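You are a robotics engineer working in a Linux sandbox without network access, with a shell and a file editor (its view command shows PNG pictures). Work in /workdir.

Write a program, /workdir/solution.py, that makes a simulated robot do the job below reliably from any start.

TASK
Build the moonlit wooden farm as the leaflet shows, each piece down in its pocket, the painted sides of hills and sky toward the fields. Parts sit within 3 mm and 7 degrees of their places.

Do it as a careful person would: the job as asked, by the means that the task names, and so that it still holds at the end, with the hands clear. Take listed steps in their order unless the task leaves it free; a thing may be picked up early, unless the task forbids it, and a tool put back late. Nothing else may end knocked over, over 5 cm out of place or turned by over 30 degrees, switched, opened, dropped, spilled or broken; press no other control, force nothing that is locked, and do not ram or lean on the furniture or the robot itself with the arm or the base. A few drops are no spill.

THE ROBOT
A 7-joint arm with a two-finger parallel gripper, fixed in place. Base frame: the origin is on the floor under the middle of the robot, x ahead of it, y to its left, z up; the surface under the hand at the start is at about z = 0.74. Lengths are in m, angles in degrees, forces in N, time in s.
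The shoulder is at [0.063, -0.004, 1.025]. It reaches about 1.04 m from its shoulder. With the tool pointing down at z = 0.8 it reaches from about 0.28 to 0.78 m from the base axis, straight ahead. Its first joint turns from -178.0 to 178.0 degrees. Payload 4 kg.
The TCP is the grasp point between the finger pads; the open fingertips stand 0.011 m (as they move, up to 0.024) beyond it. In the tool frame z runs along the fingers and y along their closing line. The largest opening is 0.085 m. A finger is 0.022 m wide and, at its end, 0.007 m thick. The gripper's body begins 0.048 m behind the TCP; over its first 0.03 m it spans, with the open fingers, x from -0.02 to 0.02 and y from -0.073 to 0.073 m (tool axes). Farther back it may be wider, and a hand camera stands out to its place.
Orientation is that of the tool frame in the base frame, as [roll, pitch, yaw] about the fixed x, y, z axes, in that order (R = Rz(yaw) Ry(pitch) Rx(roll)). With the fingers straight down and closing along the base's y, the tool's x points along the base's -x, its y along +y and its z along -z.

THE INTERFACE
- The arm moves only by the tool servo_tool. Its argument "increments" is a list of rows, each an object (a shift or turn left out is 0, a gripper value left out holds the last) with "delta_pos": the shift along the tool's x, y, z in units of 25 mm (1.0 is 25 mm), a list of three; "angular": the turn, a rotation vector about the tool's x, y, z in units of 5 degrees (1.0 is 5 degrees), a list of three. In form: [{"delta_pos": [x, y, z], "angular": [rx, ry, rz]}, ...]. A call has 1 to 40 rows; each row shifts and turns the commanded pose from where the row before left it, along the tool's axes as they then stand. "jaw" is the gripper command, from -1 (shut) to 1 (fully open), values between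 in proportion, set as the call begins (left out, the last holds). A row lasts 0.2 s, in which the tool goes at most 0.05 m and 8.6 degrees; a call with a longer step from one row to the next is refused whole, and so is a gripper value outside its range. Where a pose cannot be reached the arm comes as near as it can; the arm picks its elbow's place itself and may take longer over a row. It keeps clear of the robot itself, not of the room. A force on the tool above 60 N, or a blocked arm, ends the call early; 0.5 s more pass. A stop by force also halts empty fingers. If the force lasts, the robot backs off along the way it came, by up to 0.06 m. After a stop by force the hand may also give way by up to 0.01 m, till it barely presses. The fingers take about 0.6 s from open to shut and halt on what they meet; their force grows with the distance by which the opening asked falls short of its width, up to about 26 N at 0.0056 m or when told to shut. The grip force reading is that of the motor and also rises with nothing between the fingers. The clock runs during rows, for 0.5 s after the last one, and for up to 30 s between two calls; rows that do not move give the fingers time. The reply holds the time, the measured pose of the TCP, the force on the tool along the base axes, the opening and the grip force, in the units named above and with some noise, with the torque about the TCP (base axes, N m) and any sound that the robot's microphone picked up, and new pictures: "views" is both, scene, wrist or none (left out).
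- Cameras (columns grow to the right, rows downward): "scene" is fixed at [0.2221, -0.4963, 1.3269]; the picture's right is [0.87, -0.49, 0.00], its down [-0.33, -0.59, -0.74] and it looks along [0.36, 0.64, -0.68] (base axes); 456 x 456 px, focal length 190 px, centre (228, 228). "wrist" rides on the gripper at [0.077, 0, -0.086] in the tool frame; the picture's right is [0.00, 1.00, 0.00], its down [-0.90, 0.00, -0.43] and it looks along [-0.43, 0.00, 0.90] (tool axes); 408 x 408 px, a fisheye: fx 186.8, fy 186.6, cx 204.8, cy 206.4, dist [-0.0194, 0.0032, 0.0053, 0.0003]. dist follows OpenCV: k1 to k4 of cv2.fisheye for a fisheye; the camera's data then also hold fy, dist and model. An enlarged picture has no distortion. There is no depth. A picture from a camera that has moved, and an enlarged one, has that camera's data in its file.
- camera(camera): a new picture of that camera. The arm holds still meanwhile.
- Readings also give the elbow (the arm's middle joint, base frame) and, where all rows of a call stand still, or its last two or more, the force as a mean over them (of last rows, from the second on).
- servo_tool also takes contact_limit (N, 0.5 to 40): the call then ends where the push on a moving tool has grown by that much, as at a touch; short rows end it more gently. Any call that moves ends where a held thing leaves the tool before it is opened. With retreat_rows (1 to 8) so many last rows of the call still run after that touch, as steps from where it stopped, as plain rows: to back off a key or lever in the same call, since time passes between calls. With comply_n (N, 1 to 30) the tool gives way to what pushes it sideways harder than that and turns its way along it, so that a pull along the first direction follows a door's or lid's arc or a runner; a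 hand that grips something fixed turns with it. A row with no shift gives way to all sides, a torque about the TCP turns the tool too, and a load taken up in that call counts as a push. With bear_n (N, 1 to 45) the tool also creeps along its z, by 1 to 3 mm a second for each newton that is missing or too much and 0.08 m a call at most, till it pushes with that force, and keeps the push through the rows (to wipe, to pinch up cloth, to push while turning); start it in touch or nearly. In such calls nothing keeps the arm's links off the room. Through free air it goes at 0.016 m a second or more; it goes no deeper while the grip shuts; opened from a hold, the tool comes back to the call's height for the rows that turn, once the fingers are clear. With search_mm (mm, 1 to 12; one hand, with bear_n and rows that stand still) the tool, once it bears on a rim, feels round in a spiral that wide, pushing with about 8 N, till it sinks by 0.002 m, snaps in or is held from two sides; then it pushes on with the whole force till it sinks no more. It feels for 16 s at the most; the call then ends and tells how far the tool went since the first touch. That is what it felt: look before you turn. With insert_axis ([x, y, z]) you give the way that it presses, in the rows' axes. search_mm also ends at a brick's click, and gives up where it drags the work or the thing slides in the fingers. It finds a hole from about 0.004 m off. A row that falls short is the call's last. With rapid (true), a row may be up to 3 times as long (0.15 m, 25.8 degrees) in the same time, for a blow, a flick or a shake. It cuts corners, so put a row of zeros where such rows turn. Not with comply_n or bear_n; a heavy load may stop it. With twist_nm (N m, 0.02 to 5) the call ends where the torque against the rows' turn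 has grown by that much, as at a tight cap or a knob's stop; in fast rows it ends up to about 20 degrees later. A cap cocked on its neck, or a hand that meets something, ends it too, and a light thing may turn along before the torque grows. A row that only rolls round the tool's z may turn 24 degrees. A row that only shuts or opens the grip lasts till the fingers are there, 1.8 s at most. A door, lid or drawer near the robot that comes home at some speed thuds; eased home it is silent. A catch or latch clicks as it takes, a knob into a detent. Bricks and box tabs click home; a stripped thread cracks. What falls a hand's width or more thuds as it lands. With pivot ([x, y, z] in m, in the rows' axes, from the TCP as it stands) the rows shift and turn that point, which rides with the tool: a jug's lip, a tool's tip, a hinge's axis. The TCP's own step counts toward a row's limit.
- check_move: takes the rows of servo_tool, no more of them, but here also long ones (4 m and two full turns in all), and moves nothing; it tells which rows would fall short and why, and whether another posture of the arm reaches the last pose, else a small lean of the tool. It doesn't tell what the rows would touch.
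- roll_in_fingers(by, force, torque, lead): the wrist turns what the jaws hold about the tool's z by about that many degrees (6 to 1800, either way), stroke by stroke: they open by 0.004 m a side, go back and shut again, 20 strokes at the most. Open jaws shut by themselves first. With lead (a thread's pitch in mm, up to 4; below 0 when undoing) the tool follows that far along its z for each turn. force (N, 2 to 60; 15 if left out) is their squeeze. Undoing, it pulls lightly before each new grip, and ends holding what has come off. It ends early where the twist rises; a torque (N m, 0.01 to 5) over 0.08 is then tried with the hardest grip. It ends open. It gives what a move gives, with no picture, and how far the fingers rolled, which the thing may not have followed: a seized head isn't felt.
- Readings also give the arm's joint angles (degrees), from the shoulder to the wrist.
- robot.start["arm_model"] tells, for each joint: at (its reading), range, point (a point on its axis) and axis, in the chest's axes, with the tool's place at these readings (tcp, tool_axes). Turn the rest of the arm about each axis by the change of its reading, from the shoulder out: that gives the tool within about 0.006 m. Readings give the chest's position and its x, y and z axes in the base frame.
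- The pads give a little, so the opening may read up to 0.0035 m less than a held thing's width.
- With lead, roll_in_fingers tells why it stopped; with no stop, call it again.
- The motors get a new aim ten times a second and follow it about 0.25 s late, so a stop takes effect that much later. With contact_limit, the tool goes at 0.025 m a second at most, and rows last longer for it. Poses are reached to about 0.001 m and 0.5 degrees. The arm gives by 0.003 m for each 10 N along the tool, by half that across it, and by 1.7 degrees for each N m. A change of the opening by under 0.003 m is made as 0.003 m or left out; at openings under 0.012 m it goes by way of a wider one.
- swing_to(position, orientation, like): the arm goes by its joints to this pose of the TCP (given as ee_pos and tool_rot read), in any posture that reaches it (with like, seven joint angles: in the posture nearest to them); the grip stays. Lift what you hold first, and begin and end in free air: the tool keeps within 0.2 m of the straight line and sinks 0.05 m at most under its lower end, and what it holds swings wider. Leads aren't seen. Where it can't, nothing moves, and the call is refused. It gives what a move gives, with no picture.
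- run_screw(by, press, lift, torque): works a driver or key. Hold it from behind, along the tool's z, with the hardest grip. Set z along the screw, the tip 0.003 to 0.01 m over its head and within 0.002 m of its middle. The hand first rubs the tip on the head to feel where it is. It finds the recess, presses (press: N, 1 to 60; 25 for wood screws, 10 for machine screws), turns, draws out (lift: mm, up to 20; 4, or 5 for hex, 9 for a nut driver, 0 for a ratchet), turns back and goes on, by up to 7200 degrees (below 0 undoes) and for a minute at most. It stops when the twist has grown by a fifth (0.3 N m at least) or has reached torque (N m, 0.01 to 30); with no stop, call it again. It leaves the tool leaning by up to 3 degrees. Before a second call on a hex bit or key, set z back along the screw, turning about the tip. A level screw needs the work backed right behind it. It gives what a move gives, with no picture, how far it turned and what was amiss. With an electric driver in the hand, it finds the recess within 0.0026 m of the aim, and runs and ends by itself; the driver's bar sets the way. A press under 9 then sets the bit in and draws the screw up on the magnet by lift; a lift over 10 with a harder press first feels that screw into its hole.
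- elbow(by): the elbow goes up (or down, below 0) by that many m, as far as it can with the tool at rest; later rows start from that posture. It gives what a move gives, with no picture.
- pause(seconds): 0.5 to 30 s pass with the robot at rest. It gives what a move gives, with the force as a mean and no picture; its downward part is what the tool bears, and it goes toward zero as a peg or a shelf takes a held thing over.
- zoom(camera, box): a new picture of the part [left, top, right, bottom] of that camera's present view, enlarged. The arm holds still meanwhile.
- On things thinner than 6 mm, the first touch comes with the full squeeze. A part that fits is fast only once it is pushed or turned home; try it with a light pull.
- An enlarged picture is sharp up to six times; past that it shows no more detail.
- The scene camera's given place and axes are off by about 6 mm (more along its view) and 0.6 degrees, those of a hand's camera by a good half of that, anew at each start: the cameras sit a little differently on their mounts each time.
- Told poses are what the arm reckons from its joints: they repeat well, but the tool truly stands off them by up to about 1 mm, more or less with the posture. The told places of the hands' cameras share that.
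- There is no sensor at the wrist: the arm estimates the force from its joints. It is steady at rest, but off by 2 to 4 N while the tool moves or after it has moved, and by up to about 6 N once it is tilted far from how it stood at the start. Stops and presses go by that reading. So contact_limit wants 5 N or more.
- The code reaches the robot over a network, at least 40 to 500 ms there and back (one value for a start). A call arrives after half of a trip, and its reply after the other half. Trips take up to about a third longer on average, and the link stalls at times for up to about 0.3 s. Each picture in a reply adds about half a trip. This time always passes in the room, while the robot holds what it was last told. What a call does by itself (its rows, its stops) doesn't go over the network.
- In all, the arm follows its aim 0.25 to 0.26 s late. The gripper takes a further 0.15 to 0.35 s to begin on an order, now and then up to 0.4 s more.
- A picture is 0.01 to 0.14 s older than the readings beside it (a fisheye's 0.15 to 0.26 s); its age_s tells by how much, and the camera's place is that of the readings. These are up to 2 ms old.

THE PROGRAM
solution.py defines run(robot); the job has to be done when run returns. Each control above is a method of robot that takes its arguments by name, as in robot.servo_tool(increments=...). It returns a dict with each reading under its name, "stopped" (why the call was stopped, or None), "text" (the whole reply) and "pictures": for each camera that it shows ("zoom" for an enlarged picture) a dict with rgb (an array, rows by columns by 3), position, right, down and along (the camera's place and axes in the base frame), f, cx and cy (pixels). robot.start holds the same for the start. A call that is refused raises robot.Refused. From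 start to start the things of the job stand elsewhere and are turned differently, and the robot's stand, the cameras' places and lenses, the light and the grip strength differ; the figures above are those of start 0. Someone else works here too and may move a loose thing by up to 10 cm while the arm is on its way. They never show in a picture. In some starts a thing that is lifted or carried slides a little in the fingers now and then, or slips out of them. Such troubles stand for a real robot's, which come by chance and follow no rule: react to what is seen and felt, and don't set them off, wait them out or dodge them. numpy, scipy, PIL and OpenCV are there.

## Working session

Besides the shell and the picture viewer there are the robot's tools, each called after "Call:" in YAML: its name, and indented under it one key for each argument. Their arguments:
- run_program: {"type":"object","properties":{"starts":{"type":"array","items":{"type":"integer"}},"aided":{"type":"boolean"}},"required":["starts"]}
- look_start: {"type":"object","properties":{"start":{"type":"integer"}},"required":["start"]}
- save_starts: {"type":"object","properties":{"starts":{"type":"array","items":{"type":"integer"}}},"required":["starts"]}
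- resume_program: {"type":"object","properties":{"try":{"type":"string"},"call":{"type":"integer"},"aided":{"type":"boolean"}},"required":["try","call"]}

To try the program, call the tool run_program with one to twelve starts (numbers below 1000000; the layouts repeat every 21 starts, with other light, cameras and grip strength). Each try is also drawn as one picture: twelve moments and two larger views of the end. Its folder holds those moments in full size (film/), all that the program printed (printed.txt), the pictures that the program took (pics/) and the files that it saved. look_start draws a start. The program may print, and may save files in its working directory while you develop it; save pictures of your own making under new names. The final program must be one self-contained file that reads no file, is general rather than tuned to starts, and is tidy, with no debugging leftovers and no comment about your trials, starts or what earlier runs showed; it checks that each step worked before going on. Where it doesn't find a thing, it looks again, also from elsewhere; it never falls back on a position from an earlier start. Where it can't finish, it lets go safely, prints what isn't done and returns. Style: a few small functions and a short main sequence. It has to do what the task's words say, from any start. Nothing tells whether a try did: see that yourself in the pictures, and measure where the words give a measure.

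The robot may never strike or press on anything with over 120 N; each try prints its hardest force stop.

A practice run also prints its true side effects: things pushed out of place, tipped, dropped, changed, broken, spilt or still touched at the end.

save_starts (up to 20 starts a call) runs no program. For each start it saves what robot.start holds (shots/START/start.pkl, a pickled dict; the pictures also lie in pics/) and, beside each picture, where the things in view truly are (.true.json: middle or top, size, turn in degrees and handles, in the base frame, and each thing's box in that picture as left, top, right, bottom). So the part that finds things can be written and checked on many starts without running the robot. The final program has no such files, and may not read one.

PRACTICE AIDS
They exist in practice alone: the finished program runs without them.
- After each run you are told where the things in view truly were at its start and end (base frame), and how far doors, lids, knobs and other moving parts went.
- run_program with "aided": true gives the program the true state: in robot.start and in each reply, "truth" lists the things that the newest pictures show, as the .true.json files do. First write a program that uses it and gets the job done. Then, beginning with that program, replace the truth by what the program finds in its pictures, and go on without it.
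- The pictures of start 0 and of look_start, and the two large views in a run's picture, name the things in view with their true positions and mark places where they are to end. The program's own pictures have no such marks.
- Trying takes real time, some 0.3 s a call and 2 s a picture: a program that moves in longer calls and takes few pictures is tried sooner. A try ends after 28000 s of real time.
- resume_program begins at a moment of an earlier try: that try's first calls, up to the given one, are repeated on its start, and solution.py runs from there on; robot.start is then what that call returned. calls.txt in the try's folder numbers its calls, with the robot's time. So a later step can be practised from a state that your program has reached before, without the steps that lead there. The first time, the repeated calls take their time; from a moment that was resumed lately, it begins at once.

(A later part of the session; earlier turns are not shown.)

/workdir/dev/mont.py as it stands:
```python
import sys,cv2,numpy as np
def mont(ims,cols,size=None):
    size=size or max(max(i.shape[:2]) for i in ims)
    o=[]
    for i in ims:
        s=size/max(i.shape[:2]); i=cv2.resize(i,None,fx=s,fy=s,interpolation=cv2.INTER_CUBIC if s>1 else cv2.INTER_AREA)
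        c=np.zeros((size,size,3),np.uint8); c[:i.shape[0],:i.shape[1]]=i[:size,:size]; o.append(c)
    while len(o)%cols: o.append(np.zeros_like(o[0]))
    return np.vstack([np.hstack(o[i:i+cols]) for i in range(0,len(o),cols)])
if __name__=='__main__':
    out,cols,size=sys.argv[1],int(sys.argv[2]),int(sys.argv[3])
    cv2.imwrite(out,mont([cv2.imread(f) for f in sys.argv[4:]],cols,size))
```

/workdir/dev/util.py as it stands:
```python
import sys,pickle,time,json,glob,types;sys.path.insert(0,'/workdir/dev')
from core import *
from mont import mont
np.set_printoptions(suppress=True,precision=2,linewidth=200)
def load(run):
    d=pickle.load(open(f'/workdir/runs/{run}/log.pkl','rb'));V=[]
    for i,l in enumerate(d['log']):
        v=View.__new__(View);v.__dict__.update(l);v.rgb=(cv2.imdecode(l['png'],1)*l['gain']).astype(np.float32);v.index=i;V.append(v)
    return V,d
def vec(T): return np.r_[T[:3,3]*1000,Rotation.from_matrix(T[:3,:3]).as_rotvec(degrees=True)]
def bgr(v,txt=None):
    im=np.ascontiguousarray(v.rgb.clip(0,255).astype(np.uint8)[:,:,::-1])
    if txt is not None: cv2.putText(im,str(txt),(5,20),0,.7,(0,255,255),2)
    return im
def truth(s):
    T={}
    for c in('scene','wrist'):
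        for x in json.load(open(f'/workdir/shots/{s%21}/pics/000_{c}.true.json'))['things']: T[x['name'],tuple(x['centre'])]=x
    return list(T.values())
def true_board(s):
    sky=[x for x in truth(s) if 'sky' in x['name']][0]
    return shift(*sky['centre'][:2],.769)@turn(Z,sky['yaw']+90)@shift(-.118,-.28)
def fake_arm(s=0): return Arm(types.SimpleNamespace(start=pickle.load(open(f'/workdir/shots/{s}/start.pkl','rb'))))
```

Call:
run_program:
  starts: [0,1,2,4,7,8,10,13,14,15]

```text
start 0: the program ran to its end; ended at 92 s after 47 calls; force stops 0; side effects: none; picture: runs/013_start0/film.png
truly, at the start (base frame, m): night sky panel middle [0.593, 0.326, 0.823], turned -90.0 degrees; olive hill panel middle [0.538, 0.326, 0.801], turned -90.0 degrees; wide green hill middle [0.483, 0.388, 0.79], turned -90.0 degrees; narrow green hill middle [0.483, 0.256, 0.789], turned -90.0 degrees; wooden moon middle [0.418, 0.416, 0.821], turned -90.0 degrees; wooden tree middle [0.363, 0.414, 0.782], turned 59.0 degrees; wooden tree middle [0.418, 0.291, 0.786], turned -90.0 degrees; green field tile middle [0.368, 0.3, 0.758], turned 6.0 degrees; red field tile middle [0.341, 0.25, 0.758], turned -154.0 degrees; olive field tile middle [0.336, 0.183, 0.758], turned 89.0 degrees; wooden barn middle [0.385, -0.187, 0.769], turned 136.0 degrees; barn roof middle [0.304, -0.34, 0.76], turned -174.0 degrees; wooden farmhouse middle [0.465, -0.285, 0.771], turned -87.0 degrees; farmhouse roof middle [0.283, 0.052, 0.76], turned -142.0 degrees; wooden chimney middle [0.51, -0.385, 0.746], turned 70.0 degrees; wooden silo middle [0.505, -0.178, 0.78], turned -107.0 degrees
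truly, at the end (base frame, m): night sky panel middle [0.593, 0.326, 0.823], turned -90.0 degrees; olive hill panel middle [0.538, 0.326, 0.801], turned -90.0 degrees; wide green hill middle [0.483, 0.388, 0.79], turned -90.0 degrees; narrow green hill middle [0.483, 0.256, 0.789], turned -90.0 degrees; wooden moon middle [0.418, 0.416, 0.821], turned -90.0 degrees; wooden tree middle [0.363, 0.414, 0.782], turned 59.0 degrees; wooden tree middle [0.418, 0.291, 0.786], turned -90.0 degrees; wooden tree middle [0.632, 0.258, 0.773], turned -75.0 degrees; green field tile middle [0.368, 0.3, 0.758], turned 6.0 degrees; red field tile middle [0.341, 0.25, 0.758], turned -154.0 degrees; olive field tile middle [0.336, 0.183, 0.758], turned 89.0 degrees; wooden barn middle [0.385, -0.187, 0.769], turned 136.0 degrees; barn roof middle [0.304, -0.34, 0.76], turned -174.0 degrees; wooden farmhouse middle [0.465, -0.285, 0.771], turned -87.0 degrees; farmhouse roof middle [0.283, 0.052, 0.76], turned -142.0 degrees; wooden chimney middle [0.51, -0.385, 0.746], turned 70.0 degrees

start 1: the program ran to its end; ended at 101 s after 44 calls; force stops 0; side effects: none; picture: runs/013_start1/film.png
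truly, at the start (base frame, m): night sky panel middle [0.721, -0.26, 0.823], turned -135.0 degrees; olive hill panel middle [0.682, -0.221, 0.801], turned -135.0 degrees; wide green hill middle [0.687, -0.138, 0.79], turned -135.0 degrees; narrow green hill middle [0.593, -0.231, 0.789], turned -135.0 degrees; wooden moon middle [0.66, -0.072, 0.821], turned -135.0 degrees; wooden tree middle [0.389, -0.221, 0.782], turned -67.0 degrees; wooden tree middle [0.673, -0.468, 0.752], turned -148.0 degrees; wooden tree middle [0.682, -0.363, 0.773], turned 69.0 degrees; green field tile middle [0.75, -0.305, 0.749], turned -89.0 degrees; red field tile middle [0.607, -0.005, 0.758], turned -70.0 degrees; olive field tile middle [0.528, -0.139, 0.758], turned 29.0 degrees; wooden barn middle [0.124, -0.467, 0.769], turned -146.0 degrees; barn roof middle [0.199, -0.6, 0.76], turned 120.0 degrees; wooden farmhouse middle [0.244, -0.723, 0.771], turned 104.0 degrees; farmhouse roof middle [0.157, -0.403, 0.761], turned -35.0 degrees; wooden chimney middle [0.214, -0.465, 0.763], turned 37.0 degrees
truly, at the end (base frame, m): night sky panel middle [0.721, -0.26, 0.823], turned -135.0 degrees; olive hill panel middle [0.682, -0.221, 0.801], turned -135.0 degrees; wide green hill middle [0.687, -0.138, 0.79], turned -135.0 degrees; wooden moon middle [0.66, -0.072, 0.821], turned -135.0 degrees; wooden tree middle [0.389, -0.221, 0.782], turned -67.0 degrees; wooden tree middle [0.673, -0.468, 0.752], turned -148.0 degrees; wooden tree middle [0.682, -0.363, 0.773], turned 69.0 degrees; green field tile middle [0.75, -0.305, 0.749], turned -89.0 degrees; wooden barn middle [0.124, -0.467, 0.769], turned -146.0 degrees; barn roof middle [0.199, -0.6, 0.76], turned 120.0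 degrees; wooden farmhouse middle [0.244, -0.723, 0.771], turned 104.0 degrees; farmhouse roof middle [0.157, -0.403, 0.761], turned -35.0 degrees; wooden silo middle [0.08, -0.655, 0.751], turned 135.0 degrees; silo dome middle [0.288, -0.335, 0.759], turned 126.0 degrees; wooden pumpkin middle [0.325, -0.291, 0.766], turned 81.0 degrees; moonlit farm leaflet middle [0.584, -0.693, 0.873], turned -137.0 degrees

start 2: the program ran to its end; ended at 87 s after 43 calls; force stops 0; side effects: none; picture: runs/013_start2/film.png
truly, at the start (base frame, m): night sky panel middle [0.685, -0.154, 0.823], turned -135.0 degrees; olive hill panel middle [0.646, -0.115, 0.801], turned -135.0 degrees; wide green hill middle [0.651, -0.032, 0.79], turned -135.0 degrees; narrow green hill middle [0.558, -0.125, 0.789], turned -135.0 degrees; wooden moon middle [0.625, 0.034, 0.821], turned -135.0 degrees; wooden tree middle [0.579, -0.012, 0.786], turned -135.0 degrees; wooden tree middle [0.524, -0.029, 0.782], turned 2.0 degrees; wooden tree middle [0.621, -0.376, 0.752], turned -63.0 degrees; green field tile middle [0.489, 0.013, 0.758], turned -114.0 degrees; red field tile middle [0.588, 0.076, 0.758], turned -58.0 degrees; olive field tile middle [0.409, -0.074, 0.758], turned 180.0 degrees; wooden barn middle [0.002, -0.385, 0.765], turned -69.0 degrees; barn roof middle [0.138, -0.556, 0.76], turned -144.0 degrees; wooden farmhouse middle [0.156, -0.397, 0.771], turned 146.0 degrees; farmhouse roof middle [0.268, -0.514, 0.761], turned -78.0 degrees; wooden silo middle [0.092, -0.39, 0.78], turned 131.0 degrees
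truly, at the end (base frame, m): night sky panel middle [0.685, -0.154, 0.823], turned -135.0 degrees; olive hill panel middle [0.646, -0.115, 0.801], turned -135.0 degrees; wide green hill middle [0.651, -0.032, 0.79], turned -135.0 degrees; wooden moon middle [0.625, 0.034, 0.821], turned -135.0 degrees; wooden tree middle [0.621, -0.376, 0.752], turned -63.0 degrees; green field tile middle [0.489, 0.013, 0.758], turned -114.0 degrees; olive field tile middle [0.409, -0.074, 0.758], turned 180.0 degrees; wooden barn middle [0.002, -0.385, 0.765], turned -69.0 degrees; barn roof middle [0.138, -0.556, 0.76], turned -144.0 degrees; wooden farmhouse middle [0.156, -0.397, 0.771], turned 146.0 degrees; farmhouse roof middle [0.268, -0.514, 0.761], turned -78.0 degrees; wooden chimney middle [0.254, -0.586, 0.763], turned -64.0 degrees; wooden silo middle [0.092, -0.39, 0.78], turned 131.0 degrees; silo dome middle [0.18, -0.246, 0.759], turned -77.0 degrees; wooden pumpkin middle [0.3, -0.132, 0.766], turned -131.0 degrees; moonlit farm leaflet middle [0.46, -0.604, 0.873], turned -130.0 degrees

start 4: the program ran to its end; ended at 117 s after 47 calls; force stops 0; side effects: none; picture: runs/013_start4/film.png
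truly, at the start (base frame, m): night sky panel middle [0.543, 0.276, 0.823], turned -90.0 degrees; olive hill panel middle [0.488, 0.276, 0.801], turned -90.0 degrees; wide green hill middle [0.433, 0.338, 0.79], turned -90.0 degrees; narrow green hill middle [0.433, 0.206, 0.789], turned -90.0 degrees; wooden moon middle [0.368, 0.366, 0.821], turned -90.0 degrees; wooden tree middle [0.391, 0.301, 0.775], turned -131.0 degrees; wooden tree middle [0.59, 0.08, 0.773], turned 49.0 degrees; wooden tree middle [0.368, 0.181, 0.786], turned -90.0 degrees; green field tile middle [0.29, 0.287, 0.758], turned -54.0 degrees; red field tile middle [0.284, 0.079, 0.758], turned 48.0 degrees; olive field tile middle [0.291, 0.137, 0.758], turned 147.0 degrees; wooden barn middle [0.273, -0.106, 0.769], turned 19.0 degrees; barn roof middle [0.249, -0.18, 0.76], turned 174.0 degrees; wooden farmhouse middle [0.376, -0.285, 0.771], turned -84.0 degrees; farmhouse roof middle [0.504, -0.226, 0.761], turned -149.0 degrees; wooden chimney middle [0.328, -0.41, 0.763], turned -96.0 degrees
truly, at the end (base frame, m): night sky panel middle [0.543, 0.276, 0.823], turned -90.0 degrees; olive hill panel middle [0.488, 0.276, 0.801], turned -90.0 degrees; wide green hill middle [0.433, 0.338, 0.79], turned -90.0 degrees; narrow green hill middle [0.433, 0.206, 0.789], turned -90.0 degrees; wooden moon middle [0.368, 0.366, 0.821], turned -90.0 degrees; wooden tree middle [0.391, 0.301, 0.775], turned -131.0 degrees; wooden tree middle [0.59, 0.08, 0.773], turned 49.0 degrees; wooden tree middle [0.368, 0.181, 0.786], turned -90.0 degrees; green field tile middle [0.29, 0.287, 0.758], turned -54.0 degrees; red field tile middle [0.284, 0.079, 0.758], turned 48.0 degrees; olive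 field tile middle [0.291, 0.137, 0.758], turned 147.0 degrees; wooden barn middle [0.273, -0.106, 0.769], turned 19.0 degrees; barn roof middle [0.249, -0.18, 0.76], turned 174.0 degrees; wooden farmhouse middle [0.376, -0.285, 0.771], turned -84.0 degrees; farmhouse roof middle [0.504, -0.226, 0.761], turned -149.0 degrees; wooden chimney middle [0.328, -0.41, 0.763], turned -96.0 degrees

start 7: the program ran to its end; ended at 103 s after 46 calls; force stops 0; side effects: none; picture: runs/013_start7/film.png
truly, at the start (base frame, m): night sky panel middle [0.543, 0.376, 0.823], turned -90.0 degrees; olive hill panel middle [0.488, 0.376, 0.801], turned -90.0 degrees; wide green hill middle [0.433, 0.438, 0.79], turned -90.0 degrees; narrow green hill middle [0.433, 0.306, 0.789], turned -90.0 degrees; wooden moon middle [0.368, 0.466, 0.821], turned -90.0 degrees; wooden tree middle [0.368, 0.401, 0.786], turned -90.0 degrees; wooden tree middle [0.294, 0.108, 0.782], turned -135.0 degrees; green field tile middle [0.315, 0.407, 0.758], turned 160.0 degrees; red field tile middle [0.294, 0.471, 0.758], turned 40.0 degrees; olive field tile middle [0.279, 0.197, 0.758], turned 47.0 degrees; wooden barn middle [0.384, -0.114, 0.769], turned 53.0 degrees; barn roof middle [0.227, -0.165, 0.756], turned -83.0 degrees; wooden farmhouse middle [0.424, -0.298, 0.771], turned 12.0 degrees; farmhouse roof middle [0.391, -0.209, 0.761], turned 32.0 degrees; wooden chimney middle [0.394, -0.334, 0.746], turned 93.0 degrees; wooden silo middle [0.556, 0.084, 0.78], turned 102.0 degrees
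truly, at the end (base frame, m): night sky panel middle [0.543, 0.376, 0.823], turned -90.0 degrees; olive hill panel middle [0.488, 0.376, 0.801], turned -90.0 degrees; wide green hill middle [0.433, 0.438, 0.79], turned -90.0 degrees; narrow green hill middle [0.433, 0.306, 0.789], turned -90.0 degrees; wooden moon middle [0.368, 0.466, 0.821], turned -90.0 degrees; wooden tree middle [0.368, 0.401, 0.786], turned -90.0 degrees; wooden tree middle [0.591, 0.346, 0.773], turned 128.0 degrees; wooden tree middle [0.294, 0.108, 0.782], turned -135.0 degrees; green field tile middle [0.315, 0.407, 0.758], turned 160.0 degrees; red field tile middle [0.294, 0.471, 0.758], turned 40.0 degrees; olive field tile middle [0.279, 0.197, 0.758], turned 47.0 degrees; wooden barn middle [0.384, -0.114, 0.769], turned 53.0 degrees; barn roof middle [0.227, -0.165, 0.756], turned -83.0 degrees; wooden farmhouse middle [0.424, -0.298, 0.771], turned 12.0 degrees; farmhouse roof middle [0.391, -0.209, 0.761], turned 32.0 degrees; wooden silo middle [0.556, 0.084, 0.78], turned 102.0 degrees

start 8: the program ran to its end; ended at 86 s after 44 calls; force stops 0; side effects: none; picture: runs/013_start8/film.png
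truly, at the start (base frame, m): night sky panel middle [0.685, -0.295, 0.823], turned -135.0 degrees; olive hill panel middle [0.646, -0.256, 0.801], turned -135.0 degrees; wide green hill middle [0.651, -0.173, 0.79], turned -135.0 degrees; narrow green hill middle [0.558, -0.267, 0.789], turned -135.0 degrees; wooden moon middle [0.625, -0.107, 0.821], turned -135.0 degrees; wooden tree middle [0.677, -0.354, 0.773], turned -96.0 degrees; wooden tree middle [0.506, -0.187, 0.782], turned -4.0 degrees; wooden tree middle [0.567, -0.481, 0.773], turned -130.0 degrees; green field tile middle [0.517, -0.129, 0.758], turned -135.0 degrees; red field tile middle [0.547, -0.064, 0.758], turned -180.0 degrees; olive field tile middle [0.402, -0.225, 0.758], turned -144.0 degrees; wooden barn middle [0.071, -0.468, 0.767], turned 172.0 degrees; barn roof middle [0.25, -0.656, 0.76], turned -64.0 degrees; wooden farmhouse middle [0.185, -0.7, 0.771], turned 104.0 degrees; farmhouse roof middle [0.001, -0.543, 0.76], turned 141.0 degrees; wooden silo middle [0.049, -0.593, 0.78], turned -46.0 degrees
truly, at the end (base frame, m): night sky panel middle [0.685, -0.295, 0.823], turned -135.0 degrees; olive hill panel middle [0.646, -0.256, 0.801], turned -135.0 degrees; wide green hill middle [0.651, -0.173, 0.79], turned -135.0 degrees; narrow green hill middle [0.558, -0.267, 0.789], turned -135.0 degrees; wooden moon middle [0.625, -0.107, 0.821], turned -135.0 degrees; wooden tree middle [0.677, -0.354, 0.773], turned -96.0 degrees; wooden tree middle [0.506, -0.187, 0.782], turned -4.0 degrees; wooden tree middle [0.567, -0.481, 0.773], turned -130.0 degrees; green field tile middle [0.517, -0.129, 0.758], turned -135.0 degrees; red field tile middle [0.547, -0.064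, 0.758], turned -180.0 degrees; wooden barn middle [0.071, -0.468, 0.767], turned 172.0 degrees; barn roof middle [0.25, -0.656, 0.76], turned -64.0 degrees; wooden farmhouse middle [0.185, -0.7, 0.771], turned 104.0 degrees; farmhouse roof middle [0.001, -0.543, 0.76], turned 141.0 degrees; wooden chimney middle [0.436, -0.577, 0.763], turned 180.0 degrees; wooden silo middle [0.049, -0.593, 0.78], turned -46.0 degrees

start 10: the program ran to its end; ended at 102 s after 43 calls; force stops 0; side effects: none; picture: runs/013_start10/film.png
truly, at the start (base frame, m): night sky panel middle [0.685, -0.224, 0.823], turned -135.0 degrees; olive hill panel middle [0.646, -0.185, 0.801], turned -135.0 degrees; wide green hill middle [0.651, -0.103, 0.79], turned -135.0 degrees; narrow green hill middle [0.558, -0.196, 0.789], turned -135.0 degrees; wooden moon middle [0.625, -0.037, 0.821], turned -135.0 degrees; wooden tree middle [0.386, -0.171, 0.782], turned -156.0 degrees; wooden tree middle [0.579, -0.083, 0.786], turned -45.0 degrees; wooden tree middle [0.73, -0.245, 0.773], turned -128.0 degrees; green field tile middle [0.52, -0.076, 0.758], turned -103.0 degrees; red field tile middle [0.558, 0.002, 0.758], turned -135.0 degrees; olive field tile middle [0.341, -0.216, 0.758], turned 152.0 degrees; wooden barn middle [0.256, -0.549, 0.769], turned 149.0 degrees; barn roof middle [0.062, -0.44, 0.76], turned -57.0 degrees; wooden farmhouse middle [0.244, -0.641, 0.771], turned -68.0 degrees; farmhouse roof middle [0.124, -0.626, 0.761], turned -90.0 degrees; wooden chimney middle [0.206, -0.315, 0.763], turned -112.0 degrees
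truly, at the end (base frame, m): night sky panel middle [0.685, -0.224, 0.823], turned -135.0 degrees; olive hill panel middle [0.646, -0.185, 0.801], turned -135.0 degrees; wide green hill middle [0.651, -0.103, 0.79], turned -135.0 degrees; narrow green hill middle [0.558, -0.196, 0.789], turned -135.0 degrees; wooden moon middle [0.625, -0.037, 0.821], turned -135.0 degrees; wooden tree middle [0.386, -0.171, 0.782], turned -156.0 degrees; wooden tree middle [0.579, -0.083, 0.786], turned -45.0 degrees; wooden tree middle [0.73, -0.245, 0.773], turned -128.0 degrees; green field tile middle [0.52, -0.076, 0.758], turned -103.0 degrees; red field tile middle [0.558, 0.002, 0.758], turned -135.0 degrees; olive field tile middle [0.341, -0.216, 0.758], turned 152.0 degrees; wooden barn middle [0.256, -0.549, 0.769], turned 149.0 degrees; barn roof middle [0.062, -0.44, 0.76], turned -57.0 degrees; wooden farmhouse middle [0.244, -0.641, 0.771], turned -68.0 degrees; farmhouse roof middle [0.124, -0.626, 0.761], turned -90.0 degrees; wooden silo middle [0.161, -0.563, 0.78], turned -175.0 degrees

start 13: the program ran to its end; ended at 83 s after 43 calls; force stops 0; side effects: none; picture: runs/013_start13/film.png
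truly, at the start (base frame, m): night sky panel middle [0.685, -0.224, 0.823], turned -135.0 degrees; olive hill panel middle [0.646, -0.185, 0.801], turned -135.0 degrees; wide green hill middle [0.651, -0.103, 0.79], turned -135.0 degrees; narrow green hill middle [0.558, -0.196, 0.789], turned -135.0 degrees; wooden moon middle [0.625, -0.037, 0.821], turned -135.0 degrees; wooden tree middle [0.397, -0.164, 0.782], turned 57.0 degrees; wooden tree middle [0.537, -0.125, 0.786], turned -135.0 degrees; wooden tree middle [0.356, -0.186, 0.782], turned -32.0 degrees; green field tile middle [0.508, -0.047, 0.758], turned -135.0 degrees; red field tile middle [0.558, 0.002, 0.758], turned -135.0 degrees; olive field tile middle [0.441, -0.113, 0.758], turned -156.0 degrees; wooden barn middle [0.146, -0.643, 0.769], turned 55.0 degrees; barn roof middle [0.232, -0.545, 0.76], turned -15.0 degrees; wooden farmhouse middle [0.231, -0.629, 0.771], turned 125.0 degrees; farmhouse roof middle [0.141, -0.475, 0.761], turned 90.0 degrees; wooden chimney middle [0.126, -0.605, 0.763], turned -75.0 degrees
truly, at the end (base frame, m): night sky panel middle [0.685, -0.224, 0.823], turned -135.0 degrees; olive hill panel middle [0.646, -0.185, 0.801], turned -135.0 degrees; wide green hill middle [0.651, -0.103, 0.79], turned -135.0 degrees; narrow green hill middle [0.558, -0.196, 0.789], turned -135.0 degrees; wooden moon middle [0.625, -0.037, 0.821], turned -135.0 degrees; wooden tree middle [0.397, -0.164, 0.782], turned 57.0 degrees; wooden tree middle [0.537, -0.125, 0.786], turned -135.0 degrees; wooden tree middle [0.356, -0.186, 0.782], turned -32.0 degrees; green field tile middle [0.508, -0.047, 0.758], turned -135.0 degrees; red field tile middle [0.558, 0.002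, 0.758], turned -135.0 degrees; olive field tile middle [0.441, -0.113, 0.758], turned -156.0 degrees; wooden barn middle [0.146, -0.643, 0.769], turned 55.0 degrees; barn roof middle [0.232, -0.545, 0.76], turned -15.0 degrees; wooden farmhouse middle [0.231, -0.629, 0.771], turned 125.0 degrees; farmhouse roof middle [0.141, -0.475, 0.761], turned 90.0 degrees; wooden chimney middle [0.126, -0.605, 0.763], turned -75.0 degrees

start 14: the program ran to its end; ended at 102 s after 44 calls; force stops 0; side effects: none; picture: runs/013_start14/film.png
truly, at the start (base frame, m): night sky panel middle [0.721, -0.189, 0.823], turned -135.0 degrees; olive hill panel middle [0.682, -0.15, 0.801], turned -135.0 degrees; wide green hill middle [0.687, -0.067, 0.79], turned -135.0 degrees; narrow green hill middle [0.593, -0.161, 0.789], turned -135.0 degrees; wooden moon middle [0.66, -0.002, 0.821], turned -135.0 degrees; wooden tree middle [0.427, -0.13, 0.782], turned -169.0 degrees; wooden tree middle [0.685, -0.295, 0.773], turned -8.0 degrees; wooden tree middle [0.52, -0.031, 0.782], turned 117.0 degrees; green field tile middle [0.371, -0.173, 0.758], turned -6.0 degrees; red field tile middle [0.581, 0.009, 0.758], turned -14.0 degrees; olive field tile middle [0.494, -0.103, 0.758], turned -122.0 degrees; wooden barn middle [0.245, -0.675, 0.769], turned -148.0 degrees; barn roof middle [0.212, -0.518, 0.76], turned -135.0 degrees; wooden farmhouse middle [0.138, -0.576, 0.771], turned 65.0 degrees; farmhouse roof middle [0.12, -0.43, 0.761], turned 49.0 degrees; wooden chimney middle [0.187, -0.325, 0.763], turned -172.0 degrees
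truly, at the end (base frame, m): night sky panel middle [0.721, -0.189, 0.823], turned -135.0 degrees; olive hill panel middle [0.682, -0.15, 0.801], turned -135.0 degrees; wide green hill middle [0.687, -0.067, 0.79], turned -135.0 degrees; narrow green hill middle [0.593, -0.161, 0.789], turned -135.0 degrees; wooden moon middle [0.66, -0.002, 0.821], turned -135.0 degrees; wooden tree middle [0.427, -0.13, 0.782], turned -169.0 degrees; wooden tree middle [0.685, -0.295, 0.773], turned -8.0 degrees; wooden tree middle [0.52, -0.031, 0.782], turned 117.0 degrees; red field tile middle [0.581, 0.009, 0.758], turned -14.0 degrees; olive field tile middle [0.494, -0.103, 0.758], turned -122.0 degrees; wooden barn middle [0.245, -0.675, 0.769], turned -148.0 degrees; barn roof middle [0.212, -0.518, 0.76], turned -135.0 degrees; wooden farmhouse middle [0.138, -0.576, 0.771], turned 65.0 degrees; farmhouse roof middle [0.12, -0.43, 0.761], turned 49.0 degrees; wooden silo middle [0.063, -0.563, 0.751], turned 134.0 degrees; silo dome middle [0.227, -0.278, 0.759], turned 157.0 degrees

start 15: the program ran to its end; ended at 101 s after 43 calls; force stops 0; side effects: none; picture: runs/013_start15/film.png
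truly, at the start (base frame, m): night sky panel middle [0.721, -0.118, 0.823], turned -135.0 degrees; olive hill panel middle [0.682, -0.079, 0.801], turned -135.0 degrees; wide green hill middle [0.687, 0.003, 0.79], turned -135.0 degrees; narrow green hill middle [0.593, -0.09, 0.789], turned -135.0 degrees; wooden moon middle [0.66, 0.069, 0.821], turned -135.0 degrees; wooden tree middle [0.529, -0.011, 0.782], turned -88.0 degrees; wooden tree middle [0.748, -0.273, 0.752], turned 93.0 degrees; wooden tree middle [0.642, -0.249, 0.773], turned -3.0 degrees; green field tile middle [0.399, -0.076, 0.758], turned 126.0 degrees; red field tile middle [0.578, 0.073, 0.758], turned -124.0 degrees; olive field tile middle [0.513, 0.045, 0.758], turned 38.0 degrees; wooden barn middle [0.153, -0.289, 0.769], turned 177.0 degrees; barn roof middle [0.269, -0.166, 0.76], turned -25.0 degrees; wooden farmhouse middle [0.213, -0.554, 0.771], turned 42.0 degrees; farmhouse roof middle [0.084, -0.474, 0.759], turned 51.0 degrees; wooden silo middle [0.19, -0.466, 0.78], turned 159.0 degrees
truly, at the end (base frame, m): night sky panel middle [0.721, -0.118, 0.823], turned -135.0 degrees; olive hill panel middle [0.682, -0.079, 0.801], turned -135.0 degrees; wide green hill middle [0.687, 0.003, 0.79], turned -135.0 degrees; narrow green hill middle [0.593, -0.09, 0.789], turned -135.0 degrees; wooden moon middle [0.66, 0.069, 0.821], turned -135.0 degrees; wooden tree middle [0.529, -0.011, 0.782], turned -88.0 degrees; wooden tree middle [0.748, -0.273, 0.752], turned 93.0 degrees; wooden tree middle [0.642, -0.249, 0.773], turned -3.0 degrees; green field tile middle [0.399, -0.076, 0.758], turned 126.0 degrees; red field tile middle [0.578, 0.073, 0.758], turned -124.0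 degrees; olive field tile middle [0.513, 0.045, 0.758], turned 38.0 degrees; wooden barn middle [0.153, -0.289, 0.769], turned 177.0 degrees; barn roof middle [0.269, -0.166, 0.76], turned -25.0 degrees; wooden farmhouse middle [0.213, -0.554, 0.771], turned 42.0 degrees; farmhouse roof middle [0.084, -0.474, 0.759], turned 51.0 degrees; wooden chimney middle [0.277, -0.554, 0.763], turned 28.0 degrees
```

```bash
cd /workdir; grep -e FIND -e None runs/013*/out.txt; cd dev; python3 -c "
from util import *
ims=[]
for s,I in ((1,(8,10,12,13,14)),(2,(8,11,12,13,15)),(4,(8,11,12,13,15)),(15,(8,9,12,13,15))):
    V,d=load(f'013_start{s}');ims+=[bgr(V[i],f'{s}:{i}') for i in I]
cv2.imwrite('../pics/m1.png',mont(ims,5,360))"
```

```text
runs/013_start0/out.txt:FIND 0.60718995 0.6692195 0.9948630136986302
runs/013_start1/out.txt:FIND 0.78488463 0.854427 1.0
runs/013_start10/out.txt:FIND 0.74026126 0.8605697 1.0
runs/013_start13/out.txt:FIND 0.7492415 0.8333209 1.0
runs/013_start14/out.txt:FIND 0.77397317 0.89489764 1.0
runs/013_start15/out.txt:FIND 0.72316694 0.8402733 1.0
runs/013_start2/out.txt:FIND 0.75064856 0.89430875 1.0
runs/013_start4/out.txt:FIND 0.57542306 0.64338505 0.9582608695652174
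runs/013_start7/out.txt:FIND 0.60115683 0.62057453 0.958904109589041
runs/013_start8/out.txt:FIND 0.69335485 0.73122394 1.0
```

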